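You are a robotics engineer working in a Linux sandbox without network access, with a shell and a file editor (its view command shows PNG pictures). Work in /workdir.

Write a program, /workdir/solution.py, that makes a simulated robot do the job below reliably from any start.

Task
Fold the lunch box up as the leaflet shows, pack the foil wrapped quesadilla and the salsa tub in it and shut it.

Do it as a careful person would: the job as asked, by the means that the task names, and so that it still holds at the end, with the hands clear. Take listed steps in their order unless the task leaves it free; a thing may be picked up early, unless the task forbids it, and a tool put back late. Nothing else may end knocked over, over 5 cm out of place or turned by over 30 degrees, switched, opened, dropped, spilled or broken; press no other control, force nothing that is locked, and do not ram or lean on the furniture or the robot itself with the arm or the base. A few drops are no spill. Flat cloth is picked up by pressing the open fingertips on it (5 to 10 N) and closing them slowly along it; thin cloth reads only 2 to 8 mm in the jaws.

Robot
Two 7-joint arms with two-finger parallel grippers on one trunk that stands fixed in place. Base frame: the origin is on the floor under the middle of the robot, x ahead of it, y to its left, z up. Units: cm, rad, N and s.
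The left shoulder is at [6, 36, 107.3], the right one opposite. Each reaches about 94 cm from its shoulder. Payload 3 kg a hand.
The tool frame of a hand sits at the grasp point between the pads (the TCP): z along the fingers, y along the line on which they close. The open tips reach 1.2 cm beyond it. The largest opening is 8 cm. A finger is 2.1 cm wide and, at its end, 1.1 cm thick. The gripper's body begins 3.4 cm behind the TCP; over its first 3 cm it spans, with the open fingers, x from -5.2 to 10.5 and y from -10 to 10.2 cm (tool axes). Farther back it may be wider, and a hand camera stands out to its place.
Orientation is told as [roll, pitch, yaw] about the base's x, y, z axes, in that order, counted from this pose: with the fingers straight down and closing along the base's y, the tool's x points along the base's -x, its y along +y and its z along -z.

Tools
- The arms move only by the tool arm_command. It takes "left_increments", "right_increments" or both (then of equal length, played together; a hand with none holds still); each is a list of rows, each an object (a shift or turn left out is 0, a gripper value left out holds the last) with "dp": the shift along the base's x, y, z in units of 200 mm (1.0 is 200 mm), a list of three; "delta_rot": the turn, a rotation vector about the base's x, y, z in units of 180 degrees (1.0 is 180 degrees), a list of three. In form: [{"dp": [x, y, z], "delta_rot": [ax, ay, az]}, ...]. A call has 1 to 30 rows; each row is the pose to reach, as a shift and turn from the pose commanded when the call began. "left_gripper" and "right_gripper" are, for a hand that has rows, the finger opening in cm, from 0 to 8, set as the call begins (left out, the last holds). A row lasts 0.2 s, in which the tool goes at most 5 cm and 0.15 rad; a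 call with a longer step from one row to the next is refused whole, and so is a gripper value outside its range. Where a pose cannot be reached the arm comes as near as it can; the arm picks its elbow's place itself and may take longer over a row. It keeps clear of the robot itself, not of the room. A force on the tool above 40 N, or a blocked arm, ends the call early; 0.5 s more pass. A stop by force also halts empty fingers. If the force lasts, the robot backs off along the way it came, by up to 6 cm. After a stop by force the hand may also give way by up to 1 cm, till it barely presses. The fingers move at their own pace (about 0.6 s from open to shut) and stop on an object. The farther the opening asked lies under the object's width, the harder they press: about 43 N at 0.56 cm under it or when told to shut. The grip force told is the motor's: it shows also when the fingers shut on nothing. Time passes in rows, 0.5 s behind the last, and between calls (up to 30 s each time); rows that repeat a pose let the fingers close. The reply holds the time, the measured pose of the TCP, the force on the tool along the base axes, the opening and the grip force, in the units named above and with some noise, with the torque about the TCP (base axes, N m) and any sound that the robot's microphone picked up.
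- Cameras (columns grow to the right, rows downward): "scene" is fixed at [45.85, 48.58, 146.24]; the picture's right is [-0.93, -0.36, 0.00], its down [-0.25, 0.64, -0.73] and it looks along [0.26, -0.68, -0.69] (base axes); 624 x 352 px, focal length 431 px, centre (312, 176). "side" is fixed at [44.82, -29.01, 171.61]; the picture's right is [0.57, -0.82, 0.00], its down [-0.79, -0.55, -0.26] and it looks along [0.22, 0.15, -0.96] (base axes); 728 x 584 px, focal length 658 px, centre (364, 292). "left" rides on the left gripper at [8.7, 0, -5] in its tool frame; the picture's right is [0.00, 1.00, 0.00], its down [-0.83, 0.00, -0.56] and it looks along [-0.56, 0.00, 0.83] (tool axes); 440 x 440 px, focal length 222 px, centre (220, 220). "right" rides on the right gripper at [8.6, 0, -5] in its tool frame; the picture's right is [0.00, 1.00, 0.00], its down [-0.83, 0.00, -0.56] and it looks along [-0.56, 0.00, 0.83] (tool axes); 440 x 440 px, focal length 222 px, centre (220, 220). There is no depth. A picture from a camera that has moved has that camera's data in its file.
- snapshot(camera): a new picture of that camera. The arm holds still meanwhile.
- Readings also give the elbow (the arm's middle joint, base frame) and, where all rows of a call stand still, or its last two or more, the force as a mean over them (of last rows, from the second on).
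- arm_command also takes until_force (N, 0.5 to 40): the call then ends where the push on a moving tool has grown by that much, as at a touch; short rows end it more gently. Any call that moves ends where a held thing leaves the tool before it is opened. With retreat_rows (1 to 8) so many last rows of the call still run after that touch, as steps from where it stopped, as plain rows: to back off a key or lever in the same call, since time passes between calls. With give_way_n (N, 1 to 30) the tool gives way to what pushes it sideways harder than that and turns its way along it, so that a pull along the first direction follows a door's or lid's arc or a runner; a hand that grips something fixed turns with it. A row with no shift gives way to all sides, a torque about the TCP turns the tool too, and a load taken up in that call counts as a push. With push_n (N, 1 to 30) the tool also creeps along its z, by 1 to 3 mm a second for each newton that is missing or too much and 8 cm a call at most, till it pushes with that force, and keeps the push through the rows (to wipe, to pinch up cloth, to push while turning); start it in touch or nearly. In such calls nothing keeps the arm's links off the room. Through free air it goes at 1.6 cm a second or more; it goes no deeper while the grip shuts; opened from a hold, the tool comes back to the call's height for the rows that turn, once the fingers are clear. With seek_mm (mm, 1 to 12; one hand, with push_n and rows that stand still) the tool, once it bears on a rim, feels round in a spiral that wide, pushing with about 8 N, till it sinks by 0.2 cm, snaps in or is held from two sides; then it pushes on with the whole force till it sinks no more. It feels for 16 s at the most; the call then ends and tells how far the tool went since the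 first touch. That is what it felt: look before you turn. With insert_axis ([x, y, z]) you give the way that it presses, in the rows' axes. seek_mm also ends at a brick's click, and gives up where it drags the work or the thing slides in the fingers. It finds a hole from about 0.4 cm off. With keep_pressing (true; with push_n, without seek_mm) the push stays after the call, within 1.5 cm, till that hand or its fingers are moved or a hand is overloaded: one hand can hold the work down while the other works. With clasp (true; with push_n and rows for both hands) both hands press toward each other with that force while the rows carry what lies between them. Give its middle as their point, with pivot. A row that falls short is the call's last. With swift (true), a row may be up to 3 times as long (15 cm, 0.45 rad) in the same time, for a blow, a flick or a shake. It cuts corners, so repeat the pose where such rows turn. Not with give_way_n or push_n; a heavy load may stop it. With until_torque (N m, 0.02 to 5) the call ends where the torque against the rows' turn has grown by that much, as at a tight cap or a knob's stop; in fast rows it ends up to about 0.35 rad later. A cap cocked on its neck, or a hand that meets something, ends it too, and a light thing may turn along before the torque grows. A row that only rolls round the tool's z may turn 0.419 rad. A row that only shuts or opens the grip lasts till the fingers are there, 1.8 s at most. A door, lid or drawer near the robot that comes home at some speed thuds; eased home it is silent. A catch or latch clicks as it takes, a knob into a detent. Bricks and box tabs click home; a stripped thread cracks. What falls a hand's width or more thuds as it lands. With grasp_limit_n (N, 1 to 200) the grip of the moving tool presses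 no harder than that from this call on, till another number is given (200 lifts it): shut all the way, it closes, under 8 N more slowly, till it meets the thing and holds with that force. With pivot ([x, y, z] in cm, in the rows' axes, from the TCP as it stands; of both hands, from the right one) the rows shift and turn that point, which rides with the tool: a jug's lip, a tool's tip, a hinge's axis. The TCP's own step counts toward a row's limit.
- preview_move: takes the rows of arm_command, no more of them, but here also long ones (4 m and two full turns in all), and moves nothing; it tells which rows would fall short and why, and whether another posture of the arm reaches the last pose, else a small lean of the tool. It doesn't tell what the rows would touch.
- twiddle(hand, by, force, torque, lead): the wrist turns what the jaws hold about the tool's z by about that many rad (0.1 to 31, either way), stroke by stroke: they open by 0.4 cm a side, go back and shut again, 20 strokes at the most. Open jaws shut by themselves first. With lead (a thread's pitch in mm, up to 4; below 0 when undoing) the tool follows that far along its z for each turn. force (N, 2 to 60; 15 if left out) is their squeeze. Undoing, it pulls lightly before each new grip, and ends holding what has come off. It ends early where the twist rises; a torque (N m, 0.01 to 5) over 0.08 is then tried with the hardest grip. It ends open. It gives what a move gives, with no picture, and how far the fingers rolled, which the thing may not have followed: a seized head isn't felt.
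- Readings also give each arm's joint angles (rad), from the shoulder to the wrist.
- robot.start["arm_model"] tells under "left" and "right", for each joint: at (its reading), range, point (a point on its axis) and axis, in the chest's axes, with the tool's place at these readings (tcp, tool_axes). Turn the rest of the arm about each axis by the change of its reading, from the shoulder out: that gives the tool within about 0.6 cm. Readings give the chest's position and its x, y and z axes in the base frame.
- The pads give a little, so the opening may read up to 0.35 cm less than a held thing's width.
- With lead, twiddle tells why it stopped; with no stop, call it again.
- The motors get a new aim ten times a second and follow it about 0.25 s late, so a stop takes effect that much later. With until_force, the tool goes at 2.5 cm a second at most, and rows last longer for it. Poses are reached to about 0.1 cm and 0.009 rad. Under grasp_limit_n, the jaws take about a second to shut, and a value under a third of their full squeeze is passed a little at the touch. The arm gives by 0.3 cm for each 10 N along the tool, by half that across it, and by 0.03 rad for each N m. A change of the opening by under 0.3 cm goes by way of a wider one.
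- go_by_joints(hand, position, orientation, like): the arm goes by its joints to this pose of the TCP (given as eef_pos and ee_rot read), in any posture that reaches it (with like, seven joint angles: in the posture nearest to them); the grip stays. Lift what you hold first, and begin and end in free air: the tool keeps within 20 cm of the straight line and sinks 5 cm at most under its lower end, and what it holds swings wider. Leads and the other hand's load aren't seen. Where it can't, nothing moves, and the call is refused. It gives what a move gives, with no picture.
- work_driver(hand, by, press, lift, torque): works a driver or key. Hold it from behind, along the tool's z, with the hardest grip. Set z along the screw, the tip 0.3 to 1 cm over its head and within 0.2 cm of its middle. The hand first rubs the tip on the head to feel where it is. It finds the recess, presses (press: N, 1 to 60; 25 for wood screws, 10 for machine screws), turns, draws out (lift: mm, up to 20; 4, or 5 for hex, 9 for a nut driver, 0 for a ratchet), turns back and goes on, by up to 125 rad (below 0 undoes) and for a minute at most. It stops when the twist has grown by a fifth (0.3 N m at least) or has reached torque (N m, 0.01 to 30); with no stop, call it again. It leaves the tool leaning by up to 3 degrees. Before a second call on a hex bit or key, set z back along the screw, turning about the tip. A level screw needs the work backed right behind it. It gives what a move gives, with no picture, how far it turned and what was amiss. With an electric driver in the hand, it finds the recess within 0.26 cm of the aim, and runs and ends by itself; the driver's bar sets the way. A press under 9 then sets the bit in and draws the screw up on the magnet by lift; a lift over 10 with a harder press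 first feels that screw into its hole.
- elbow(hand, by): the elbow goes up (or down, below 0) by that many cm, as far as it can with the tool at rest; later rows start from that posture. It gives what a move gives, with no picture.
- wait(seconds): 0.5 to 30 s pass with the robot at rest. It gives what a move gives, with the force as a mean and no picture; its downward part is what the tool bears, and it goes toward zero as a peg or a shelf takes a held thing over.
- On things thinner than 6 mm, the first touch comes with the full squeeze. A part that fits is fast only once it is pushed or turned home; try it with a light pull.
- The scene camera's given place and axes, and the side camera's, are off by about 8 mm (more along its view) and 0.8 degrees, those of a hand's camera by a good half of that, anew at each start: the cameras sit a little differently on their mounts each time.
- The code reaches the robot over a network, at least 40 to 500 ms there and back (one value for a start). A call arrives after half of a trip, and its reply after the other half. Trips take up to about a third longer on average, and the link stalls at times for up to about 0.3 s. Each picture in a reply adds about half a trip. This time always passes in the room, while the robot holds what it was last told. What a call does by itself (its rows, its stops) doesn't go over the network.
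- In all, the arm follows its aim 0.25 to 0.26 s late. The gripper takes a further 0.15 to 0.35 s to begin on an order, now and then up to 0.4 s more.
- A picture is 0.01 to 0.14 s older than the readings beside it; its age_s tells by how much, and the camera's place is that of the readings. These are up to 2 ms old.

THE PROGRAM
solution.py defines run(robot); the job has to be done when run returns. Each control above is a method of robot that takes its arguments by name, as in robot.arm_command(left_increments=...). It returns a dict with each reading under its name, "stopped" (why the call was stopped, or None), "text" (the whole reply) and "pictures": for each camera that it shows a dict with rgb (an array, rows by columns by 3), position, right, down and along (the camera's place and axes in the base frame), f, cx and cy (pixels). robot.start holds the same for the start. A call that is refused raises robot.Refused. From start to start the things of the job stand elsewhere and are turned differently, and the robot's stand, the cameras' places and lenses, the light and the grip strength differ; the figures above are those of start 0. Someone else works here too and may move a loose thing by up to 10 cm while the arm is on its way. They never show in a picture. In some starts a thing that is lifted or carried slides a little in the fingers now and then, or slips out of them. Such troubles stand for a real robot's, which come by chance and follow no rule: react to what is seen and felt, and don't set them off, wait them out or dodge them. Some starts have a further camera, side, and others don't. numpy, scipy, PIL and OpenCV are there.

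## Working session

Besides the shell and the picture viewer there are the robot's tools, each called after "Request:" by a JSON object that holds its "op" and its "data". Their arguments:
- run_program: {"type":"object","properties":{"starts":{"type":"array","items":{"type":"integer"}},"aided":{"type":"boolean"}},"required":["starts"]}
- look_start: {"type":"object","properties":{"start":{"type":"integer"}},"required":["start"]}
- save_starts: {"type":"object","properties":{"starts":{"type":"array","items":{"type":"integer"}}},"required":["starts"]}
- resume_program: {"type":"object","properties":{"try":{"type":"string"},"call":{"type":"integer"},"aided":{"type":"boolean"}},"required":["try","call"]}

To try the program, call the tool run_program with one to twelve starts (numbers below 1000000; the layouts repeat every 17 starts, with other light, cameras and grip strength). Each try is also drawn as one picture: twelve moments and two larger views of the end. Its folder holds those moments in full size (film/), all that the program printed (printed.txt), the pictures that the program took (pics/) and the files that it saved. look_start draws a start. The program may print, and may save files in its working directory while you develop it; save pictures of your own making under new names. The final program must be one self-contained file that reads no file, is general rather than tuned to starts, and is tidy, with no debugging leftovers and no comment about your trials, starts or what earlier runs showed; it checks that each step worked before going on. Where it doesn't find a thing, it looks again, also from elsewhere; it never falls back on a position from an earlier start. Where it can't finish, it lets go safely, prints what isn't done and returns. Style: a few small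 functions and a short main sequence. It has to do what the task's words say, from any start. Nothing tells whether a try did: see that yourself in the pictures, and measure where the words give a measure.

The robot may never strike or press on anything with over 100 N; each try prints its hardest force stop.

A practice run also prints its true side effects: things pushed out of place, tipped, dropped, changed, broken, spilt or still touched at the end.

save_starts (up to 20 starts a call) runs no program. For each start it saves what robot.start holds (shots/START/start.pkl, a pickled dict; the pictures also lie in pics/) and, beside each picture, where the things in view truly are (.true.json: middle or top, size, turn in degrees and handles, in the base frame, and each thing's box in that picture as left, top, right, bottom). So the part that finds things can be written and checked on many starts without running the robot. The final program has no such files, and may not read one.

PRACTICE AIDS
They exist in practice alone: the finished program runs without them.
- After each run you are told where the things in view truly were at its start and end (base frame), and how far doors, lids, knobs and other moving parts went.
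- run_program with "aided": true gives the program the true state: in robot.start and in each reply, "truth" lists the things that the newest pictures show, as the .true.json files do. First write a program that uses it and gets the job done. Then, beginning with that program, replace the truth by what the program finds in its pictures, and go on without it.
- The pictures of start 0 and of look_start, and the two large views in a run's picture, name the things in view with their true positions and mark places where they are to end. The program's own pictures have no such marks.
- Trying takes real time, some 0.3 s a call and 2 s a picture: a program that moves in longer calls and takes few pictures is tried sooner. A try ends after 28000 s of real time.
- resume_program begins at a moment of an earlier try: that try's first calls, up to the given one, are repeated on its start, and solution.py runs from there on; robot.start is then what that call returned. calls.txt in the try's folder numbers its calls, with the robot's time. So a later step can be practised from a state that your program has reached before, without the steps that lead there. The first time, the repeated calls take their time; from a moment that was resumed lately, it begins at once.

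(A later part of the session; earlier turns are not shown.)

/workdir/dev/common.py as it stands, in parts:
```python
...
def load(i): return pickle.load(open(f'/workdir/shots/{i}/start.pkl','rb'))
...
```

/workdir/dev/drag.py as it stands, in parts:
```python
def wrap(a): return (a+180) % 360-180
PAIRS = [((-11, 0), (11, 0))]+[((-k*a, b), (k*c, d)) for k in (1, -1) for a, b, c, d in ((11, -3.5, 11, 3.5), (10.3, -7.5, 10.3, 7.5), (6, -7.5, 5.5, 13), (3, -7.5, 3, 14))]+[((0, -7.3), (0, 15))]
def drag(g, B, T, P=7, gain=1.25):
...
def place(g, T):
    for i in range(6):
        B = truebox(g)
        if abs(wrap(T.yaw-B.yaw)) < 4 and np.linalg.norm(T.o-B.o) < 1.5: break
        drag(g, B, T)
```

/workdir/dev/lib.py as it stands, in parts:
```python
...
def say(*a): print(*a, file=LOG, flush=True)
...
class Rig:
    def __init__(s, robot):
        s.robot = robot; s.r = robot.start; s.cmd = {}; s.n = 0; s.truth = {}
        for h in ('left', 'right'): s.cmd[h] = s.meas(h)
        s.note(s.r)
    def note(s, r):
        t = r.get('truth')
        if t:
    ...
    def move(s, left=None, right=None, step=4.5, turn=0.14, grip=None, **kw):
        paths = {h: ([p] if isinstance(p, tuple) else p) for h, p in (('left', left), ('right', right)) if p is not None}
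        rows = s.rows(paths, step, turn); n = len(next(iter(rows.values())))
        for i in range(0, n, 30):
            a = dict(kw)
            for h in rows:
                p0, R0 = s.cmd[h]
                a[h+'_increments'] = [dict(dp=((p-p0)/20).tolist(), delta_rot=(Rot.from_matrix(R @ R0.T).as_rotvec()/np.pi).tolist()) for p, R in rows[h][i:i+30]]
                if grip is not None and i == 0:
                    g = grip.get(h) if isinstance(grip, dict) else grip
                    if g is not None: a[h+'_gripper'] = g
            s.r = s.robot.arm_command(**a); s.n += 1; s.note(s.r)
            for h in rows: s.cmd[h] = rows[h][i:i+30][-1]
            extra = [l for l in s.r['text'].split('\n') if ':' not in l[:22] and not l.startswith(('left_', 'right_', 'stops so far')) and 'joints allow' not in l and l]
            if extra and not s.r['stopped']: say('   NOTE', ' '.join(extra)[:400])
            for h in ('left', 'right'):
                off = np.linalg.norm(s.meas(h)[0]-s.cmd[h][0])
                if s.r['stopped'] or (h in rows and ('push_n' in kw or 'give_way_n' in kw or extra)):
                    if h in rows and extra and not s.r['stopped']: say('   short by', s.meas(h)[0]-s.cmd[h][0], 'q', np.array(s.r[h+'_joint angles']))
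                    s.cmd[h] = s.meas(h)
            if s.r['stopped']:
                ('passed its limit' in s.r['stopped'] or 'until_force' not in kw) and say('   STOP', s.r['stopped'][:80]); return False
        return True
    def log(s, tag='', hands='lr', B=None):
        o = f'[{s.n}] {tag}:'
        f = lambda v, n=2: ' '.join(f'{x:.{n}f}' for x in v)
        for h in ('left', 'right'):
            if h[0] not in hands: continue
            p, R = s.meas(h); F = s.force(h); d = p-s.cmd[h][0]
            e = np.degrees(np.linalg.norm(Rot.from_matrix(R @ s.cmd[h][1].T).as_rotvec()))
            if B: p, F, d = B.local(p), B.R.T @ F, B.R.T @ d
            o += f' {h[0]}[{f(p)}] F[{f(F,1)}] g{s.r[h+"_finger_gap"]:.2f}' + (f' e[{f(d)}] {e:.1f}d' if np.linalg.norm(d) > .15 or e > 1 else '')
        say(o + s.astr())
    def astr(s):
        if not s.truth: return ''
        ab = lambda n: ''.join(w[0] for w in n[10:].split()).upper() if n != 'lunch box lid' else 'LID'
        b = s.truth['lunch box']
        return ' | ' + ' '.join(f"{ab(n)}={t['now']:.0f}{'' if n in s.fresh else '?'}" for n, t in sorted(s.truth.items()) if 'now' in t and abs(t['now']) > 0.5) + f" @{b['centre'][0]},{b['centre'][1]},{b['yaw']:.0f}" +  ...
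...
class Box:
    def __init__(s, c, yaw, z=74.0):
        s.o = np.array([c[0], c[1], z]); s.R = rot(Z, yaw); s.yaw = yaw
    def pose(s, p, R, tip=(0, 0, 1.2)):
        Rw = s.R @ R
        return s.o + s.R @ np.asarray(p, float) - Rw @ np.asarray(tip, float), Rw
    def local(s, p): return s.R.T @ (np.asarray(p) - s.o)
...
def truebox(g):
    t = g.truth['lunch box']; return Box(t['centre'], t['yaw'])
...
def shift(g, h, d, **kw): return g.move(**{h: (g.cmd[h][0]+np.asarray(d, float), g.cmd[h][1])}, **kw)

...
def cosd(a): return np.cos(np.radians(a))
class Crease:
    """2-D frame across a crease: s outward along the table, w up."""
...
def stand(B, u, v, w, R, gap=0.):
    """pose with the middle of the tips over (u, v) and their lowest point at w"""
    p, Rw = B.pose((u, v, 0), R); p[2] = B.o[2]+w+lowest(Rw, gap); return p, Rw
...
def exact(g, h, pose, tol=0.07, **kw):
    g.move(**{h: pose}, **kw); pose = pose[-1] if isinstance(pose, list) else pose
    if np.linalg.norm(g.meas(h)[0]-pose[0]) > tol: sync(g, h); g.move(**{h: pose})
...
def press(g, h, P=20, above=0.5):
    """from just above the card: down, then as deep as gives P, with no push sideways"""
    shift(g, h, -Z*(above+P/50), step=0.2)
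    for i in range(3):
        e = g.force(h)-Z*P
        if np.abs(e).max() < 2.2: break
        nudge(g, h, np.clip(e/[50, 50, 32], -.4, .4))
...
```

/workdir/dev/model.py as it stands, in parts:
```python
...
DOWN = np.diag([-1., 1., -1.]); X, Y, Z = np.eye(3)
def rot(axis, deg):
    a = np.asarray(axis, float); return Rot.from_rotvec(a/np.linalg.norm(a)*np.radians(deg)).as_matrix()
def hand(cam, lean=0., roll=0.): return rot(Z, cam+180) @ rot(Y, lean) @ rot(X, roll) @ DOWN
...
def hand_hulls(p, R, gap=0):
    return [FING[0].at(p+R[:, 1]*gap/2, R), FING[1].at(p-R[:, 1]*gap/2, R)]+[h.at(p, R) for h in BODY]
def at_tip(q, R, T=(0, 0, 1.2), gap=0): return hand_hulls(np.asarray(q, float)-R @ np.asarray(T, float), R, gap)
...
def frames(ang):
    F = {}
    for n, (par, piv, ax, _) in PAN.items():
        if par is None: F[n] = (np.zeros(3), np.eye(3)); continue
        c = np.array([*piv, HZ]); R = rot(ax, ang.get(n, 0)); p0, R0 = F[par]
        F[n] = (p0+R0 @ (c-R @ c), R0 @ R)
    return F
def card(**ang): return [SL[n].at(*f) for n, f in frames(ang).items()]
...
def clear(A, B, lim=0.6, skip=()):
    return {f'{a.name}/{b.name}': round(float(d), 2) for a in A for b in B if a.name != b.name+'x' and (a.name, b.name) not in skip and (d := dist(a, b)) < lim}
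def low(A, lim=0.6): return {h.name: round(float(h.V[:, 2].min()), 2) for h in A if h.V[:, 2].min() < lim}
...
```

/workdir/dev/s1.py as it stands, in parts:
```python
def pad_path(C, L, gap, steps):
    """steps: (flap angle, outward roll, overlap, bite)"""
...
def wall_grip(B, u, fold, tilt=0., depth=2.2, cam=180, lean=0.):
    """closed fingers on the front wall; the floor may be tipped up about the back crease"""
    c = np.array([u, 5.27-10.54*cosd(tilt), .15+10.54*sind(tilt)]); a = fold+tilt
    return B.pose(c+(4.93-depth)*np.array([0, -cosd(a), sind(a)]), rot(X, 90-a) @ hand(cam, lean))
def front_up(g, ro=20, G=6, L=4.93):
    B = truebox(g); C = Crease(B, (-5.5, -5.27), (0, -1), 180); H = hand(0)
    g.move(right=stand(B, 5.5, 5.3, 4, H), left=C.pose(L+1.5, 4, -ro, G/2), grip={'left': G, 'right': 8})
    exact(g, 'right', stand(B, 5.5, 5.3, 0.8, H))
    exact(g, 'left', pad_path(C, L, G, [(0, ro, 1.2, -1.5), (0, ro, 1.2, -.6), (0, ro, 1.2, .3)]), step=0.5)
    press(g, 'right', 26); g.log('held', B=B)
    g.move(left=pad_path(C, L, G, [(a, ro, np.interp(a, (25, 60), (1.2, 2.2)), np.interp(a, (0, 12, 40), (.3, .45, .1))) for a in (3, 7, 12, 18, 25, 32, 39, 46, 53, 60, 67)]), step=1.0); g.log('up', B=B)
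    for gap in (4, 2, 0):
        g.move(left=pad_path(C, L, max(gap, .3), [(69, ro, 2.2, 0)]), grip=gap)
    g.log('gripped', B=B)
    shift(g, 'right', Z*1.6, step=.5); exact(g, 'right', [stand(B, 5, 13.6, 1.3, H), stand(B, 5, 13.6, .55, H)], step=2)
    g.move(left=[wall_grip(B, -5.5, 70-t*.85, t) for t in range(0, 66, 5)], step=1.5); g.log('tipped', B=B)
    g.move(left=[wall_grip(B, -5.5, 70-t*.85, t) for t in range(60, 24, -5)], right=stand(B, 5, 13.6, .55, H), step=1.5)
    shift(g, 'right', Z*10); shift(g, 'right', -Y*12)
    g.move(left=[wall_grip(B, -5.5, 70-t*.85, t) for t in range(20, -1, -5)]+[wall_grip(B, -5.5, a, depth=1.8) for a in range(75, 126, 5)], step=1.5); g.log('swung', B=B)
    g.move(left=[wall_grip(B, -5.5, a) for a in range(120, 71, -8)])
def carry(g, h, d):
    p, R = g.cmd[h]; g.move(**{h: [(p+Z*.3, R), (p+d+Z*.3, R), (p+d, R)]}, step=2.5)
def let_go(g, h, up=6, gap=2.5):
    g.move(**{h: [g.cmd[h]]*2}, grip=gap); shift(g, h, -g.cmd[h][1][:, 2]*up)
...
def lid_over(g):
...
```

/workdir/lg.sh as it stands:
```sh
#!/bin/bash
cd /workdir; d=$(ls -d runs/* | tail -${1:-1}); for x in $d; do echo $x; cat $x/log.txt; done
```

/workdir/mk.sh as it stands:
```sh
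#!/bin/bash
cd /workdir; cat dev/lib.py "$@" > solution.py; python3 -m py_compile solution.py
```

Request:
{"op": "run_program", "data": {"starts": [14], "aided": true}}

```text
start 14: the program crashed; ended at 75 s after 43 calls; force stops 1, the hardest at 40 N; side effects: lunch left inner is still touched; picture: runs/040_start14/film.png
truly, at the start (base frame, cm): lunch box middle [46.8, -7.0, 74.1], turned -74.0 degrees; foil wrapped quesadilla middle [40.9, -37.6, 74.8], turned -6.0 degrees; lunch box inside top [47.2, -6.9, 74.3], turned -74.0 degrees; salsa tub middle [51.3, -33.1, 75.0], turned -116.0 degrees; lunch box left wall top middle [43.0, 6.3, 74.1], turned to 0.0 degrees (shut 90.0, open 0.0); lunch box left outer wall middle [43.8, 3.5, 74.1], turned to -0.0 degrees (shut 90.0, open 0.0); lunch box left inner wall middle [42.2, 9.0, 74.1], turned to 0.0 degrees (shut 90.0, open 0.0); lunch box left front ear middle [36.6, 0.8, 74.1], turned to -0.0 degrees (shut 90.0, open 0.0); lunch box right inner wall middle [51.4, -22.9, 74.1], turned to 0.0 degrees (shut 90.0, open 0.0); lunch box left back ear middle [51.3, 5.0, 74.1], turned to 0.0 degrees (shut 90.0, open 0.0); lunch box right wall top middle [50.7, -20.2, 74.1], turned to 0.0 degrees (shut 90.0, open 0.0); lunch box right front ear middle [42.3, -19.0, 74.1], turned to -0.0 degrees (shut 90.0, open 0.0); lunch box front wall middle [39.4, -9.1, 74.1], turned to 0.0 degrees (shut 90.0, open 0.0); green lid middle [41.8, 21.2, 75.2], turned 90.0 degrees; lunch box right outer wall middle [49.9, -17.4, 74.1], turned to -0.0 degrees (shut 90.0, open 0.0); lunch box back wall middle [54.3, -4.8, 74.1], turned to -0.0 degrees (shut 90.0, open 0.0)
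truly, at the end (base frame, cm): lunch box middle [37.0, -9.7, 74.2], turned -90.0 degrees; foil wrapped quesadilla middle [40.9, -37.6, 74.8], turned -6.0 degrees; lunch box inside top [37.4, -9.7, 74.3], turned -90.0 degrees; salsa tub middle [51.3, -33.1, 75.0], turned -116.0 degrees; lunch box left inner wall middle [37.1, 7.0, 74.1], turned to 0.0 degrees (shut 90.0, open 0.0); lunch box left wall top middle [37.1, 4.1, 74.1], turned to 0.0 degrees (shut 90.0, open 0.0); lunch box left outer wall middle [37.0, 1.2, 74.1], turned to -0.0 degrees (shut 90.0, open 0.0); lunch box right back ear middle [44.5, -20.0, 74.8], turned to 0.1 degrees (shut 90.0, open 0.0); lunch box right outer wall middle [36.9, -20.6, 74.2], turned to 0.0 degrees (shut 90.0, open 0.0); lunch box right wall top middle [36.9, -23.4, 74.2], turned to 1.1 degrees (shut 90.0, open 0.0); lunch box left front ear middle [30.7, 0.6, 76.3], turned to 0.1 degrees (shut 90.0, open 0.0); lunch box right inner wall middle [36.8, -26.3, 74.2], turned to -0.0 degrees (shut 90.0, open 0.0); lunch box left back ear middle [44.6, 0.5, 74.8], turned to 0.1 degrees (shut 90.0, open 0.0); lunch box right lid wing middle [52.1, -18.8, 76.9], turned to 0.3 degrees (shut 90.0, open 0.0); lunch box right front ear middle [30.5, -19.9, 76.3], turned to 0.1 degrees (shut 90.0, open 0.0); lunch box back wall middle [44.7, -9.7, 74.8], turned to 15.3 degrees (shut 90.0, open 0.0)
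truly, parts that move: lunch box left wall top turns from 90 (shut) to 0 (open) degrees: 0 at the start, 0 to 1.1 on the way, 0 at the end; lunch box left outer wall turns from 90 (shut) to 0 (open) degrees: -0 at the start, -0.1 to 0.6 on the way, -0 at the end; lunch box left inner wall turns from 90 (shut) to 0 (open) degrees: 0 at the start, 0 to 0 on the way, 0 at the end; lunch box left front ear turns from 90 (shut) to 0 (open) degrees: -0 at the start, -0 to 0.1 on the way, 0.1 at the end; lunch box right inner wall turns from 90 (shut) to 0 (open) degrees: 0 at the start, 0 to 0 on the way, -0 at the end; lunch box left back ear turns from 90 (shut) to 0 (open) degrees: 0 at the start, 0 to 0.1 on the way, 0.1 at the end; lunch box right wall top turns from 90 (shut) to 0 (open) degrees: 0 at the start, 0 to 1.1 on the way, 1.1 at the end; lunch box right front ear turns from 90 (shut) to 0 (open) degrees: -0 at the start, -0 to 0.1 on the way, 0.1 at the end
Traceback (most recent call last):
  File "solution.py", line 230, in run
    lid_over(g)
    ~~~~~~~~^^^
  File "solution.py", line 224, in lid_over
    g.move(right=tip_arc(B, 5.27, 1, 2, [(145, 12)], H), step=.5); g.log('lid 145', B=B)
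    ~~~~~~^^^^^^^^^^^^^^^^^^^^^^^^^^^^^^^^^^^^^^^^^^^^^^^^^^^^^^^
  File "solution.py", line 47, in move
    s.r = s.robot.arm_command(**a); s.n += 1; s.note(s.r)
          ~~~~~~~~~~~~~~~~~~~^^^^^
Refused: row 1 steps farther than a row can; nothing moved
```

```bash
cd /workdir; ./lg.sh
```

```text
runs/040_start14
[3] pressed: l[43.74 3.48 75.49] F[-1.8 2.3 7.1] g0.00 r[49.98 -17.44 75.48] F[-2.1 -1.6 7.6] g0.00 |  @46.8,-7.0,-74
[4] dragged -20 [-18.06  -3.88   0.  ]: l[29.43 1.51 75.48] F[4.9 3.3 10.8] g0.00 r[27.79 -20.47 75.49] F[2.7 -1.2 6.5] g0.00 | LWT=1 @31.3,-9.6,-90
   STOP stopped in row 1 (right hand): the force on the tool passed its limit at 40 N (t
[6] placed: l[29.29 1.52 81.19] F[-0.8 0.9 -0.9] g0.00 e[0.04 0.06 -0.32] 0.1d r[27.49 -20.37 81.71] F[-0.1 -0.4 0.0] g0.00 e[-0.26 0.04 0.19] 0.3d | LWT=1 RWT=1 @31.2,-9.7,-90
[14] held: l[-5.55 -7.19 1.08] F[0.2 0.7 0.3] g6.03 r[5.70 5.49 1.45] F[0.2 -1.3 26.3] g7.99 e[0.23 0.13 0.87] 0.3d | LWT=1 RWT=1 @31.9,-9.8,-91
[15] up: l[-5.58 -4.40 4.53] F[-0.3 -4.0 0.7] g6.07 e[-0.08 -0.27 -0.09] 0.6d r[5.76 5.70 1.48] F[1.0 4.2 25.5] g7.99 e[0.29 0.34 0.90] 1.2d | FW=50 LWT=1 RWT=1 @32.2,-9.7,-92
[18] gripped: l[-5.53 -6.60 4.10] F[1.0 5.2 9.1] g0.47 e[-0.03 0.09 0.29] 1.5d r[5.74 5.66 1.48] F[0.4 3.8 25.7] g7.99 e[0.27 0.30 0.90] 0.7d | FW=57 LWT=1 RWT=1 @32.1,-9.7,-92
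[22] tipped: l[-5.54 -0.13 13.63] F[0.9 -3.0 1.7] g0.23 e[-0.04 -0.25 0.06] 0.9d r[5.02 13.64 1.87] F[1.0 2.7 2.4] g7.95 | BW=46 FW=29 LWT=1 LID=7 RWT=1 @34.9,-9.5,-91 tilt52
   NOTE right hand out of reach, approached as far as the arm can: row 2 (row 2: joint 5, 6 at its end (1 is at the shoulder); short by 2.4 cm and 0.017 rad)
   short by [-0.12 -0.24 -5.66] q [ 0.7   0.62 -0.27  1.98 -2.85 -0.57  1.8 ]
[26] swung: l[-5.46 -2.82 3.93] F[-1.4 1.9 8.0] g0.23 e[0.04 -0.03 0.23] 0.2d r[17.08 13.40 5.97] F[0.5 -0.3 0.2] g8.00 e[-0.16 -0.08 -0.12] 0.1d | BW=16 FW=125 LWT=1 RWT=1 @31.0,-9.5,-90
[30] carried: l[28.66 -4.40 83.59] F[0.5 -0.3 -0.3] g2.45 e[-0.20 -0.20 -0.00] 0.3d r[44.66 -26.81 79.90] F[-0.4 0.2 0.1] g8.00 e[-0.02 0.13 -0.19] 0.1d | BW=15 FW=63 LOW=1 LWT=1 RWT=1 @37.0,-9.6,-90
[37] pinned: l[-17.27 0.08 1.60] F[-0.0 -4.7 20.2] g6.04 e[-0.02 0.26 0.45] 0.1d r[17.26 7.60 5.92] F[0.6 0.8 0.0] g8.00 e[-0.08 -0.08 -0.17] 0.1d | BW=15? FW=63? RWT=1 @37.0,-9.7,-90
   NOTE right hand out of reach, approached as far as the arm can: row 2 (row 2: joint 5, 6 at its end (1 is at the shoulder); short by 1.6 cm and 0.105 rad)
   short by [-16.44 -14.26   3.66] q [ 0.52  0.56 -0.34  2.07 -2.83 -0.57  1.69]
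   NOTE right hand out of reach, approached as far as the arm can: row 1 (row 1: joint 5, 6 at its end (1 is at the shoulder); short by 1.7 cm and 0.122 rad)
   short by [ -8.01 -14.16  -7.7 ] q [ 0.52  0.56 -0.35  2.07 -2.83 -0.57  1.7 ]
[39] lid 55: l[-17.27 0.09 1.60] F[-1.4 -3.4 20.2] g6.04 e[-0.02 0.27 0.45] 0.1d r[16.16 9.04 7.08] F[-0.2 -0.7 -0.2] g0.02 | BW=15? FW=63? RWT=1 @37.0,-9.7,-90
   NOTE right hand out of reach, approached as far as the arm can: row 1 (row 1: joint 5, 6 at its end (1 is at the shoulder); short by 1.4 cm and 0.105 rad)
   short by [  1.15 -13.94 -11.74] q [ 0.55  0.56 -0.36  2.06 -2.83 -0.58  1.73]
[40] lid 85: l[-17.27 0.09 1.60] F[-1.0 -3.9 19.8] g6.04 e[-0.02 0.27 0.45] 0.1d r[15.94 9.06 7.15] F[-0.1 0.3 0.3] g0.02 | BW=15? FW=63? RWT=1 @37.0,-9.7,-90
   NOTE right hand out of reach, approached as far as the arm can: row 1 (row 1: joint 5, 6 at its end (1 is at the shoulder); short by 1.0 cm and 0.07 rad)
   short by [ 12.29 -13.35  -2.13] q [ 0.55  0.55 -0.34  2.07 -2.86 -0.57  1.85]
[41] lid 140: l[-17.27 0.09 1.60] F[-0.2 -3.7 20.5] g6.04 e[-0.02 0.27 0.45] 0.1d r[15.35 8.80 7.60] F[0.3 -0.1 0.2] g0.02 | BW=15? FW=63? RWT=1 @37.0,-9.7,-90
   NOTE right hand out of reach, approached as far as the arm can: row 10 (row 10: joint 6, 7 at its end (1 is at the shoulder); short by 0.5 cm and 0.035 rad)
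   short by [ 6.69 -7.67 -0.61] q [ 0.77  0.54 -0.5   2.15 -2.7  -0.57  2.09]
```

```bash
cd /workdir; cat > dev/kin.py <<'E'
import pickle, numpy as np
from scipy.spatial.transform import Rotation as Rot
from model import hand, rot, X, Y, Z, DOWN
S=pickle.load(open('/workdir/shots/14/start.pkl','rb')); M=S['arm_model']; CH=np.array(S['chest position'])
def fk(h,q):
    m=M[h]; R=np.eye(3); t=np.zeros(3); J=[]
    for a,p,d in zip(np.array(m['axis']),np.array(m['point']),np.array(q)-m['at']):
        J.append((R@a,R@p+t)); r=Rot.from_rotvec(a*d).as_matrix(); t=t+R@(p-r@p); R=R@r
    P=R@m['tcp']+t
    return P+CH,R@np.array(m['tool_axes']).T,np.array([np.r_[np.cross(a,P-p),a*20] for a,p in J]).T
def ik(h,P,R,q0,bias=None):
    q=np.array(q0,float); rg=np.array(M[h]['range'])
    for i in range(300):
        p,r,J=fk(h,q); e=np.r_[P-p,20*Rot.from_matrix(R@r.T).as_rotvec()]
        Ji=J.T@np.linalg.inv(J@J.T+np.eye(6)*1.0); d=Ji@e
        if bias is not None and i<250: d+=(np.eye(7)-Ji@J)@(bias-q)*0.2*np.array([0,1,1,1,1,1,0])
        q=np.clip(q+d*min(1,0.2/max(1e-9,np.abs(d).max())),rg[:,0],rg[:,1])
    return q,np.linalg.norm(e)
if __name__=='__main__':
    np.set_printoptions(precision=2,suppress=True,linewidth=200)
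    print(M['left']['range'])
    nom=np.array([0,.2,0,2.3,0,.9,0])
    for d in (25,30,35,40,45,50,60,70,80):
        for lean in (-20,0,20):
            q,e=ik('right',np.array([6+d,-36,76.]),rot(Y,lean)@hand(180),nom,nom); print(d,lean,q,round(e,2))
E
cd dev; python3 kin.py
```

```text
[[-2.86234, 2.86234], [-1.72788, 1.72788], [-2.86234, 2.86234], [0.10472, 3.03687], [-2.86234, 2.86234], [-0.57596, 3.12414], [-3.64774, 2.07694]]
25 -20 [ 0.    0.55 -0.    3.04 -0.   -0.58  0.  ] 5.82
25 0 [ 0.    0.24 -0.    3.04 -0.   -0.19  0.  ] 3.89
25 20 [-0.    0.2  -0.    2.91 -0.    0.38 -0.  ] 0.0
30 -20 [ 0.    0.5  -0.    3.04 -0.   -0.58  0.  ] 4.51
30 0 [-0.    0.26  0.    2.96 -0.   -0.09 -0.  ] 0.0
30 20 [-0.    0.26  0.    2.76 -0.    0.46 -0.  ] 0.0
35 -20 [-0.    0.47 -0.    2.93 -0.   -0.58  0.  ] 1.17
35 0 [-0.    0.31  0.    2.82 -0.    0.01 -0.  ] 0.0
35 20 [-0.    0.33  0.    2.61 -0.    0.55 -0.  ] 0.0
40 -20 [-0.    0.48 -0.    2.81 -0.   -0.49  0.  ] 0.0
40 0 [-0.    0.36  0.    2.67 -0.    0.11 -0.  ] 0.0
40 20 [-0.    0.41  0.    2.45 -0.    0.63 -0.  ] 0.0
45 -20 [-0.    0.5   0.    2.67 -0.   -0.38  0.  ] 0.0
45 0 [-0.    0.42  0.    2.52 -0.    0.2  -0.  ] 0.0
45 20 [-0.    0.49  0.    2.28 -0.    0.72 -0.  ] 0.0
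50 -20 [-0.    0.54  0.    2.52 -0.   -0.27  0.  ] 0.0
50 0 [-0.    0.5   0.    2.36 -0.    0.29 -0.  ] 0.0
50 20 [-0.    0.58  0.    2.1  -0.    0.81 -0.  ] 0.0
60 -20 [-0.    0.67  0.    2.19 -0.   -0.07 -0.  ] 0.0
60 0 [-0.    0.67  0.    1.99  0.    0.48 -0.  ] 0.0
60 20 [ 0.    0.8   0.    1.67  0.    1.02 -0.  ] 0.0
70 -20 [-0.    0.84  0.    1.8   0.    0.15 -0.  ] 0.0
70 0 [ 0.    0.9   0.    1.53  0.    0.71 -0.  ] 0.0
70 20 [ 0.    1.15 -0.    1.01  0.    1.34 -0.  ] 0.0
80 -20 [-0.    1.1   0.    1.27  0.    0.42 -0.  ] 0.0
80 0 [ 0.    1.46 -0.    0.47  0.    1.21 -0.  ] 0.02
80 20 [ 0.    1.53 -0.    0.3   0.    1.54 -0.  ] 5.34
```

```bash
cd /workdir
cat > dev/t1.py <<'E'
from model import *
sind=lambda a:np.sin(np.radians(a)); cosd=lambda a:np.cos(np.radians(a))
def ear_pose(name, a, r, H, z, gap=0., **ang):
    """closed finger whose outline (at the ear's top edge) touches the ear at angle a"""
    k=1 if name[0]=='R' else -1; s=-1 if name[1]=='F' else 1
    p,R=frames({**ang,name:a})[name]
    n=-R[:,2]; q=p+R@np.array([k*(8+r),s*9.4,0.])   # outer face, near top edge
    best=None
    V=np.array([(x,y*(1.1+.41*d),1.2-d) for x in(-1.03,1.03) for y in(-1,1) for d in (0,1.7)])@H.T
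    i=np.argmin(V@n+np.tile([0,0],4)); top=V[1::2]; j=np.argmin(top@n+1e-3*top@(R[:,0]*k))
    return q-top[j]+n*(top[j]@n-V[i]@n)
L=at_tip((-5.5,-5.27,2.9),hand(180,-20),gap=.3)
for BW in (72,80):
  print('BW',BW)
  for a in (-15,0,15,30,45,60,75,90,105,120,135):
    H=hand(-np.interp(a,(0,80),(0,90)),-np.interp(a,(0,60,110),(33,25,8)))
    r=np.interp(a,(0,80,100),(3.2,3.2,3.4))
    P=ear_pose('RBE',a,r,H,0,BW=BW,FW=90); A=hand_hulls(P,H); Cd=card(BW=BW,FW=90,RBE=max(a,0),RFE=78)
    print(a,P+H[:,2]*1.2,clear(A,Cd,.5),clear(A,L,.8),low(A))
for a in (-15,0,15,30,45,60,75,90,105,120,135):
    H=hand(270,5); P=ear_pose('RFE',a,3.2,H,0,BW=80,FW=90); A=hand_hulls(P,H); Cd=card(BW=80,FW=90,RFE=max(a,0))
    print(a,P+H[:,2]*1.2,clear(A,Cd,.5),clear(A,L,.8),low(A))
print(clear(L,Cd,.5))
E
cd dev; python3 t1.py
```

```text
BW 72
-15 [9.26 9.27 2.91] {'f+/RBE': 0.39, 'body/RLW': -0.58, 'bbox/RLW': -0.46} {} {}
0 [11.14  8.49  2.04] {'f+/RBE': -0.07, 'bbox/RLW': -1.12} {} {}
15 [11.66  7.61  2.3 ] {'f+/RBE': -0.08, 'bbox/RLW': -0.76} {} {}
30 [11.91  6.6   2.55] {'f+/RBE': -0.09, 'bbox/RLW': -0.27} {} {}
45 [11.85  5.52  2.76] {'f+/RBE': -0.2, 'bbox/RLW': 0.26} {} {}
60 [10.76  6.2   3.81] {'f+/RBE': -0.07, 'bbox/RLW': -0.17} {} {}
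75 [10.61  5.36  3.77] {'f+/RBE': -0.06, 'bbox/RLW': 0.07} {} {}
90 [9.95 2.85 3.19] {'f+/RBE': -0.05} {} {}
105 [9.06 2.66 3.26] {'f+/RBE': -0.01} {} {}
120 [8.23 2.89 3.18] {'f+/RBE': -0.0} {} {}
135 [7.52 3.35 3.03] {'f+/RBE': 0.02, 'bbox/LID': 0.28, 'bbox/RLW': 0.24} {} {}
BW 80
-15 [9.26 8.74 3.18] {'body/RLW': -0.55, 'bbox/RLW': -0.48} {} {}
0 [11.14  7.93  2.2 ] {'f+/RBE': -0.06, 'bbox/RLW': -1.04} {} {}
15 [11.66  7.03  2.35] {'f+/RBE': -0.07, 'bbox/RLW': -0.93} {} {}
30 [11.91  5.99  2.49] {'f+/RBE': -0.09, 'bbox/RLW': -0.61} {} {}
45 [10.69  6.31  3.54] {'f+/RBE': -0.06, 'body/RLW': 0.44, 'bbox/RLW': -0.79} {} {}
60 [10.76  5.55  3.58] {'f+/RBE': -0.06, 'bbox/RLW': -0.68} {} {}
75 [10.61  4.7   3.5 ] {'f+/RBE': -0.05, 'bbox/RLW': -0.58} {} {}
90 [9.95 2.18 2.88] {'f+/RBE': -0.03} {} {}
105 [9.06 1.99 2.95] {'f+/RBE': -0.01, 'bbox/LID': 0.42, 'bbox/RLW': 0.42} {} {}
120 [8.23 2.23 2.91] {'f+/RBE': -0.0, 'bbox/LID': 0.08, 'bbox/RLW': 0.08} {} {}
135 [7.5  2.73 2.83] {'f+/RBE': 0.0, 'bbox/LID': -0.3, 'bbox/RLW': -0.33} {} {}
-15 [ 9.26 -7.42  2.68] {} {} {}
0 [13.   -6.59  2.68] {'f+/RFE': -0.01, 'f-/RFE': 0.13} {} {}
15 [12.93 -5.76  2.68] {'f+/RFE': -0.02, 'f-/RFE': 0.46} {} {}
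30 [12.64 -4.97  2.68] {'f+/RFE': -0.03} {} {}
45 [12.17 -4.29  2.68] {'f+/RFE': -0.04} {} {}
60 [11.53 -3.75  2.68] {'f+/RFE': -0.05} {} {}
75 [10.77 -3.39  2.68] {'f+/RFE': -0.06} {} {}
90 [ 9.95 -1.19  2.5 ] {'f+/RFE': -0.04} {} {}
105 [ 9.11 -1.26  2.5 ] {'f+/RFE': -0.03} {} {}
120 [ 8.33 -1.55  2.5 ] {'f+/RFE': -0.03} {'body/bbox': 0.5} {}
135 [ 7.64 -2.02  2.5 ] {'f+/RFE': -0.02} {'body/bbox': -0.06} {}
{'f+/FW': 0.0, 'f-/FW': -0.0}
```

```bash
cd /workdir; cat > dev/t1.py <<'E'
from model import *
sind=lambda a:np.sin(np.radians(a)); cosd=lambda a:np.cos(np.radians(a))
def ear_pose(name, a, r, H, gap, z=2.2, **ang):
    k=1 if name[0]=='R' else -1; s=-1 if name[1]=='F' else 1
    p,R=frames({**ang,name:a})[name]
    n=R[:,2]; q=p+R@np.array([k*(8+r),s*(5.27+z),0.])
    side=-np.sign(H[:,1]@n)
    V=np.array([(x,0,-d) for x in(-1,1) for d in (0,2)])@H.T
    return q-n*(V@n).max()-H@[0,side*gap/2,1.2]
L=at_tip((-5.5,-5.27,2.9),hand(180,-25),gap=.3)
for BW in (72,80):
  print('BW',BW)
  for a in (-15,0,15,30,45,60,75,90,105,120,135):
    ps=np.interp(a,(0,85),(0,85)); gap=7
    H=hand(-ps,-np.interp(a,(0,60,110),(22,15,5)),np.interp(a,(0,60,110),(5,10,18)))
    r=np.interp(a,(0,80,100),(3.6,3.6,3.9)); bw=BW+10*cosd(a)*(a>0)
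    P=ear_pose('RBE',a,r,H,gap,BW=bw,FW=90); A=hand_hulls(P,H,gap); Cd=card(BW=bw,FW=90,RBE=max(a,0))
    print(a,P+H[:,2]*1.2,H[:,2],clear(A,Cd,.5),clear(A,L,.8),low(A))
for a in (-15,0,15,30,45,60,75,90,105,120,135):
    gap=3; H=hand(270+np.interp(a,(0,90),(-40,0)),5); 
    H=hand(np.interp(a,(0,90),(200,280)),5,0)
    P=ear_pose('RFE',a,3.6,H,gap,BW=80,FW=90); A=hand_hulls(P,H,gap); Cd=card(BW=80,FW=90,RFE=max(a,0),RBE=78)
    print(a,P+H[:,2]*1.2,clear(A,Cd,.5),clear(A,L,.8),low(A))
E
cd dev; python3 t1.py
```

```text
BW 72
-15 [11.37  4.14  1.98] [-0.37 -0.09 -0.92] {'body/RLW': 0.31} {} {}
0 [11.71  3.1   2.32] [-0.37 -0.09 -0.92] {'f-/RBE': 0.05} {} {}
15 [10.77  1.51  2.79] [-0.36 -0.02 -0.93] {'f-/RBE': 0.01} {} {}
30 [9.61 0.95 3.02] [-0.34  0.04 -0.94] {'f-/RBE': -0.0} {} {}
45 [8.35 0.77 3.28] [-0.31  0.09 -0.95] {'f-/RBE': 0.0} {} {}
60 [7.06 0.96 3.56] [-0.28  0.13 -0.95] {'f-/RBE': -0.0} {} {}
75 [5.84 1.51 3.92] [-0.26  0.14 -0.96] {'f-/RBE': -0.0} {} {}
90 [4.88 1.95 4.28] [-0.27  0.13 -0.95] {'f-/RBE': 0.0} {} {}
105 [4.12 2.01 4.61] [-0.3   0.07 -0.95] {'f-/RBE': 0.0} {} {}
120 [3.32 2.33 4.7 ] [-0.32  0.06 -0.95] {'f-/RBE': -0.0} {} {}
135 [2.51 2.79 4.63] [-0.32  0.06 -0.95] {'f-/RBE': 0.0} {} {}
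BW 80
-15 [11.42  3.71  2.33] [-0.37 -0.09 -0.92] {'body/RLW': 0.37} {} {}
0 [11.71  2.52  2.54] [-0.37 -0.09 -0.92] {'f-/RBE': 0.02} {} {}
15 [10.74  1.1   2.71] [-0.36 -0.02 -0.93] {'f-/RBE': 0.0, 'body/RLW': 0.48} {} {}
30 [9.59 0.58 2.82] [-0.34  0.04 -0.94] {'f+/RFE': 0.26, 'f-/RBE': 0.0} {} {}
45 [8.32 0.4  2.98] [-0.31  0.09 -0.95] {'f-/RBE': -0.0} {} {}
60 [7.03 0.58 3.19] [-0.28  0.13 -0.95] {'f-/RBE': 0.0} {} {}
75 [5.82 1.11 3.51] [-0.26  0.14 -0.96] {'f-/RBE': -0.0, 'bbox/RLW': 0.48} {} {}
90 [4.88 1.52 3.85] [-0.27  0.13 -0.95] {'f-/RBE': -0.0, 'bbox/RLW': 0.5} {} {}
105 [4.13 1.55 4.17] [-0.3   0.07 -0.95] {'f-/RBE': 0.0} {} {}
120 [3.34 1.86 4.32] [-0.32  0.06 -0.95] {'f-/RBE': 0.0} {} {}
135 [2.55 2.31 4.32] [-0.32  0.06 -0.95] {'f-/RBE': -0.0} {} {}
-15 [10.75 -5.59  2.35] {} {} {}
0 [11.09 -4.41  2.35] {'f-/RFE': 0.01, 'body/RLW': 0.33} {} {}
15 [10.79 -3.59  2.35] {'f-/RFE': 0.01, 'body/LID': 0.19, 'body/RLW': 0.06} {} {}
30 [10.27 -2.86  2.35] {'f-/RFE': 0.01, 'body/LID': 0.37} {} {}
45 [ 9.57 -2.29  2.35] {'f-/RFE': 0.01} {} {}
60 [ 8.73 -1.93  2.35] {'f-/RFE': 0.01} {} {}
75 [ 7.81 -1.81  2.35] {'f-/RFE': 0.01} {'body/bbox': 0.69} {}
90 [ 6.88 -1.93  2.35] {'f-/RFE': 0.01} {'body/bbox': -0.1} {}
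105 [ 5.82 -1.99  2.35] {'f-/RFE': 0.0} {'body/bbox': -1.15} {}
120 [ 5.15 -2.17  2.35] {'f-/RFE': 0.0} {'body/body': 0.24, 'body/bbox': -1.84} {}
135 [ 4.49 -2.47  2.35] {'f-/RFE': 0.0} {'body/f+': 0.66, 'body/body': -0.32, 'body/bbox': -2.15} {}
```

```bash
cd /workdir; python3 - <<'E'
s=open('dev/lib.py').read()
s=s.replace('''    def __init__(s, c, yaw, z=74.0):
        s.o = np.array([c[0], c[1], z]); s.R = rot(Z, yaw); s.yaw = yaw
    def pose(s, p, R, tip=(0, 0, 1.2)):
        Rw = s.R @ R
        return s.o + s.R @ np.asarray(p, float) - Rw @ np.asarray(tip, float), Rw''','''    def __init__(s, c, yaw, z=74.0, k=1):
        s.o = np.array([c[0], c[1], z]); s.R = rot(Z, yaw) @ np.diag([k, 1, 1]); s.yaw = yaw; s.k = k
    def side(s, k): return Box(s.o, s.yaw, s.o[2], k)
    def moved(s, u, v): return Box(s.o+s.R @ [u, v, 0], s.yaw, s.o[2], s.k)
    def pose(s, p, R, tip=(0, 0, 1.2)):
        Rw = s.R @ R
        return s.o + s.R @ np.asarray(p, float) - Rw @ np.asarray(tip, float), Rw @ np.diag([1, s.k, 1])''')
s=s.replace("""            if s.r['stopped']:
                ('passed""","""            if any('out of reach' in l for l in extra): return False
            if s.r['stopped']:
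                ('passed""")
s=s.replace("""        say(o + s.astr())""","""        for h in ('left', 'right'):
            q = s.r[h+'_joint angles']
            if abs(q[4]) > 1.6 or q[5] < -.4: o += f' q{h[0]}[{f(q,1)}]'
        say(o + s.astr())""")
open('dev/lib.py','w').write(s)
s=open('dev/drag.py').read()
s=s.replace("""PAIRS = [((-11, 0), (11, 0))]+[((-k*a, b), (k*c, d)) for k in (1, -1) for a, b, c, d in ((11, -3.5, 11, 3.5), (10.3, -7.5, 10.3, 7.5), (6, -7.5, 5.5, 13), (3, -7.5, 3, 14))]+[((0, -7.3), (0, 15))]""",
"""PAIRS = [((-10.3, 7.5), (10.3, 7.5))]""")
open('dev/drag.py','w').write(s)
s=open('dev/s1.py').read()
a=s.index('def front_up'); b=s.index('def carry')
s=s[:a]+'''def reseat(g, h, pose):
    g.move(**{h: [pose]*2}, grip=1.0); exact(g, h, pose); g.move(**{h: [pose]*2}, grip=0)
def front_up(g, ro=20, G=6, L=4.93):
    B = truebox(g); C = Crease(B, (-5.5, -5.27), (0, -1), 180); H = hand(0)
    g.move(right=stand(B, 5.5, 5.8, 4, H), left=C.pose(L+1.5, 4, -ro, G/2), grip={'left': G, 'right': 8})
    exact(g, 'right', stand(B, 5.5, 5.8, 0.8, H))
    exact(g, 'left', pad_path(C, L, G, [(0, ro, 1.2, -1.5), (0, ro, 1.2, -.6), (0, ro, 1.2, .4)]), step=0.5)
    press(g, 'right', 26); g.log('held', B=B)
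    B = B.moved(0, .5); C = Crease(B, (-5.5, -5.27), (0, -1), 180)
    g.move(left=pad_path(C, L, G, [(a, ro, np.interp(a, (25, 60), (1.2, 2.2)), np.interp(a, (0, 12, 40), (0, .2, .1))) for a in (3, 7, 12, 18, 25, 32, 39, 46, 53, 60, 67)]), step=1.0); g.log('up', B=B)
    for gap in (4, 2, 0):
        g.move(left=pad_path(C, L, max(gap, .3), [(69, ro, 2.2, 0)]), grip=gap)
    g.log('gripped', B=B)
    shift(g, 'right', Z*1.6, step=.5); g.move(right=[stand(B, 5, 13.6, 2, H), stand(B, 5, 13.6, 4, H)], step=2)
    g.move(left=[wall_grip(B, -5.5, a) for a in (80, 90)]); reseat(g, 'left', wall_grip(B, -5.5, 90)); g.log('seated', B=B)
    exact(g, 'right', stand(B, 5, 13.6, .55, H), step=1)
    fold = lambda t: 90-t*1.05
    g.move(left=[wall_grip(B, -5.5, fold(t), t) for t in range(0, 66, 5)], step=1.5); g.log('tipped', B=B)
    g.move(left=[wall_grip(B, -5.5, fold(t), t) for t in range(60, 24, -5)], step=1.5)
    g.move(right=[stand(B, 5, 13.6, 8, H), stand(B, 17, 13.6, 12, H)])
    g.move(left=[wall_grip(B, -5.5, fold(t), t) for t in range(20, -1, -5)]+[wall_grip(B, -5.5, a) for a in range(95, 121, 5)], step=1.5); g.log('swung', B=B)
    g.move(left=[wall_grip(B, -5.5, a) for a in range(112, 71, -8)])
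'''+s[b:]
s+='''def take_wall(g, h, B, lean=25):
    """B is mirrored so that this hand is on its left"""
    P = lambda a, d=2.2: wall_grip(B, -5.3, a, depth=d, lean=-lean)
    p, R = P(75); g.move(**{h: [(p-R[:, 2]*7, R), (p-R[:, 2]*3, R), (p, R)]}, grip=4, step=2.5)
    g.move(**{h: [P(75)]*2}, grip=0); g.move(**{h: [P(82), P(90)]}); reseat(g, h, P(90)); g.log('taken', B=B)
def ear_frame(s, wall, a):
    R = rot(X, s*wall); c = np.array([8, s*5.27, .15]); return c, R @ rot(-Y, a)
def ear_pose(B, s, wall, a, r, z, H, gap):
    c, R = ear_frame(s, wall, a); n = R[:, 2]; q = c+R @ [r, s*z, -.15]
    V = np.array([(x, 0 if gap else y*(1.1+.41*d), -d) for x in (-1, 1) for y in (-1, 1) for d in (0, 2)]) @ H.T
    return B.pose(q-n*(V @ n).max(), H, (0, -np.sign(H[:, 1] @ n)*gap/2, 1.2))
def ears(g, h, B, top=135):
    def back(a):
        H = hand(-np.interp(a, (0, 85), (0, 85)), -np.interp(a, (0, 60, 110), (22, 15, 5)), np.interp(a, (0, 60, 110), (5, 10, 18)))
        return ear_pose(B, 1, 76+10*cosd(a)*(a > 0), a, np.interp(a, (80, 100), (3.6, 3.9)), 2.2, H, 7)
    p, R = back(-18); g.move(**{h: [(p+B.R @ [8, 0, 10], R), (p+B.R @ [5, 0, 3], R), (p+B.R @ [3, 0, 0], R), (p, R)]}, grip=7, step=3); g.log('behind', B=B)
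    g.move(**{h: [back(a) for a in range(-10, 91, 10)]}, step=1.2); g.log('back 90', B=B)
    g.move(**{h: [back(a) for a in range(100, top+1, 5)]}, step=1.2); g.log('back top', B=B)
    g.move(**{h: [back(top+12)]}, step=.5); g.log('back more', B=B)
    p, R = back(70); g.move(**{h: [back(a) for a in range(130, 69, -10)]+[(p+B.R @ [0, -1, 6], R)]}, step=2); g.log('back free', B=B)
    H = hand(270, 5, 20); front = lambda a: ear_pose(B, -1, 90, a, 3.2, 2.3, H, 0)
    p, R = front(0); p = p+B.R @ [0, -1.2, 0]
    g.move(**{h: [(p+Z*6, R), (p, R)]+[front(a) for a in range(0, 91, 10)]}, grip=0, step=1.5); g.log('front 90', B=B)
    g.move(**{h: [front(a) for a in range(100, top+1, 5)]}, step=1.2); g.log('front top', B=B)
    g.move(**{h: [front(top+8)]}, step=.5); g.log('front more', B=B)
    p, R = front(70); g.move(**{h: [front(a) for a in range(130, 69, -10)]+[(p+Z*6, R)]}, step=2); g.log('front free', B=B)
'''
open('dev/s1.py','w').write(s)
E
cat > dev/e12.py <<'E'
def run(robot):
    g = Rig(robot); place(g, Box((32.2, -9), -90)); g.log('placed')
    front_up(g); carry(g, 'left', X*6); let_go(g, 'left'); g.log('carried')
    lid_over(g); B = truebox(g)
    g.move(right=B.pose((20, 8, 22), hand(330))); shift(g, 'left', Z*10)
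    take_wall(g, 'left', B); carry(g, 'left', np.array([50, -8, 74])-B.o); g.log('at work place')
    ears(g, 'right', truebox(g))
E
./mk.sh dev/drag.py dev/s1.py dev/e12.py
```

```text
(no output)
```

Request:
{"op": "run_program", "data": {"starts": [14], "aided": true}}

```text
start 14: the program ran to its end; ended at 125 s after 67 calls; force stops 2, the hardest at 40 N; side effects: none; picture: runs/041_start14/film.png
truly, at the start (base frame, cm): lunch box middle [46.8, -7.0, 74.1], turned -74.0 degrees; foil wrapped quesadilla middle [40.9, -37.6, 74.8], turned -6.0 degrees; lunch box inside top [47.2, -6.9, 74.3], turned -74.0 degrees; salsa tub middle [51.3, -33.1, 75.0], turned -116.0 degrees; lunch box left wall top middle [43.0, 6.3, 74.1], turned to 0.0 degrees (shut 90.0, open 0.0); lunch box left outer wall middle [43.8, 3.5, 74.1], turned to -0.0 degrees (shut 90.0, open 0.0); lunch box left inner wall middle [42.2, 9.0, 74.1], turned to 0.0 degrees (shut 90.0, open 0.0); lunch box left front ear middle [36.6, 0.8, 74.1], turned to -0.0 degrees (shut 90.0, open 0.0); lunch box right inner wall middle [51.4, -22.9, 74.1], turned to 0.0 degrees (shut 90.0, open 0.0); lunch box left back ear middle [51.3, 5.0, 74.1], turned to 0.0 degrees (shut 90.0, open 0.0); lunch box right wall top middle [50.7, -20.2, 74.1], turned to 0.0 degrees (shut 90.0, open 0.0); lunch box right front ear middle [42.3, -19.0, 74.1], turned to -0.0 degrees (shut 90.0, open 0.0); lunch box front wall middle [39.4, -9.1, 74.1], turned to 0.0 degrees (shut 90.0, open 0.0); green lid middle [41.8, 21.2, 75.2], turned 90.0 degrees; lunch box right outer wall middle [49.9, -17.4, 74.1], turned to -0.0 degrees (shut 90.0, open 0.0); lunch box back wall middle [54.3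, -4.8, 74.1], turned to -0.0 degrees (shut 90.0, open 0.0)
truly, at the end (base frame, cm): lunch box middle [51.7, -12.8, 74.2], turned -120.0 degrees; foil wrapped quesadilla middle [40.9, -37.6, 74.8], turned -6.0 degrees; lunch box inside top [52.1, -13.0, 74.3], turned -120.0 degrees; salsa tub middle [51.5, -41.5, 75.0], turned -147.0 degrees; lunch box left front ear middle [50.6, -0.3, 75.7], turned to 0.0 degrees (shut 90.0, open 0.0); lunch box front wall middle [45.5, -9.2, 75.7], turned to 39.1 degrees (shut 90.0, open 0.0); lunch box right front ear middle [40.5, -18.2, 75.6], turned to -1.4 degrees (shut 90.0, open 0.0); lunch box right outer wall middle [46.4, -22.3, 74.2], turned to 0.2 degrees (shut 90.0, open 0.0); lunch box right wall top middle [45.0, -24.8, 74.2], turned to 0.3 degrees (shut 90.0, open 0.0); lunch box right inner wall middle [43.6, -27.3, 74.2], turned to -0.0 degrees (shut 90.0, open 0.0); lunch box left outer wall middle [57.1, -3.3, 74.2], turned to 0.1 degrees (shut 90.0, open 0.0); lunch box left wall top middle [58.5, -0.8, 74.2], turned to -0.0 degrees (shut 90.0, open 0.0); lunch box right back ear middle [53.4, -25.5, 74.2], turned to 0.2 degrees (shut 90.0, open 0.0); lunch box left inner wall middle [59.9, 1.7, 74.2], turned to 0.0 degrees (shut 90.0, open 0.0); lunch box back wall middle [58.5, -16.6, 74.2], turned to -0.4 degrees (shut 90.0, open 0.0); lunch box left back ear middle [63.5, -7.6, 74.2], turned to 0.1 degrees (shut 90.0, open 0.0)
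truly, parts that move: lunch box left wall top turns from 90 (shut) to 0 (open) degrees: 0 at the start, 0 to 0.4 on the way, -0 at the end; lunch box left outer wall turns from 90 (shut) to 0 (open) degrees: -0 at the start, -0 to 0.9 on the way, 0.1 at the end; lunch box left inner wall turns from 90 (shut) to 0 (open) degrees: 0 at the start, 0 to 0 on the way, 0 at the end; lunch box left front ear turns from 90 (shut) to 0 (open) degrees: -0 at the start, -0 to -0 on the way, 0 at the end; lunch box right inner wall turns from 90 (shut) to 0 (open) degrees: 0 at the start, 0 to 0 on the way, -0 at the end; lunch box left back ear turns from 90 (shut) to 0 (open) degrees: 0 at the start, 0 to 0.1 on the way, 0.1 at the end; lunch box right wall top turns from 90 (shut) to 0 (open) degrees: 0 at the start, 0 to 0.4 on the way, 0.3 at the end; lunch box right front ear turns from 90 (shut) to 0 (open) degrees: -0 at the start, -1.4 to -0 on the way, -1.4 at the end
```

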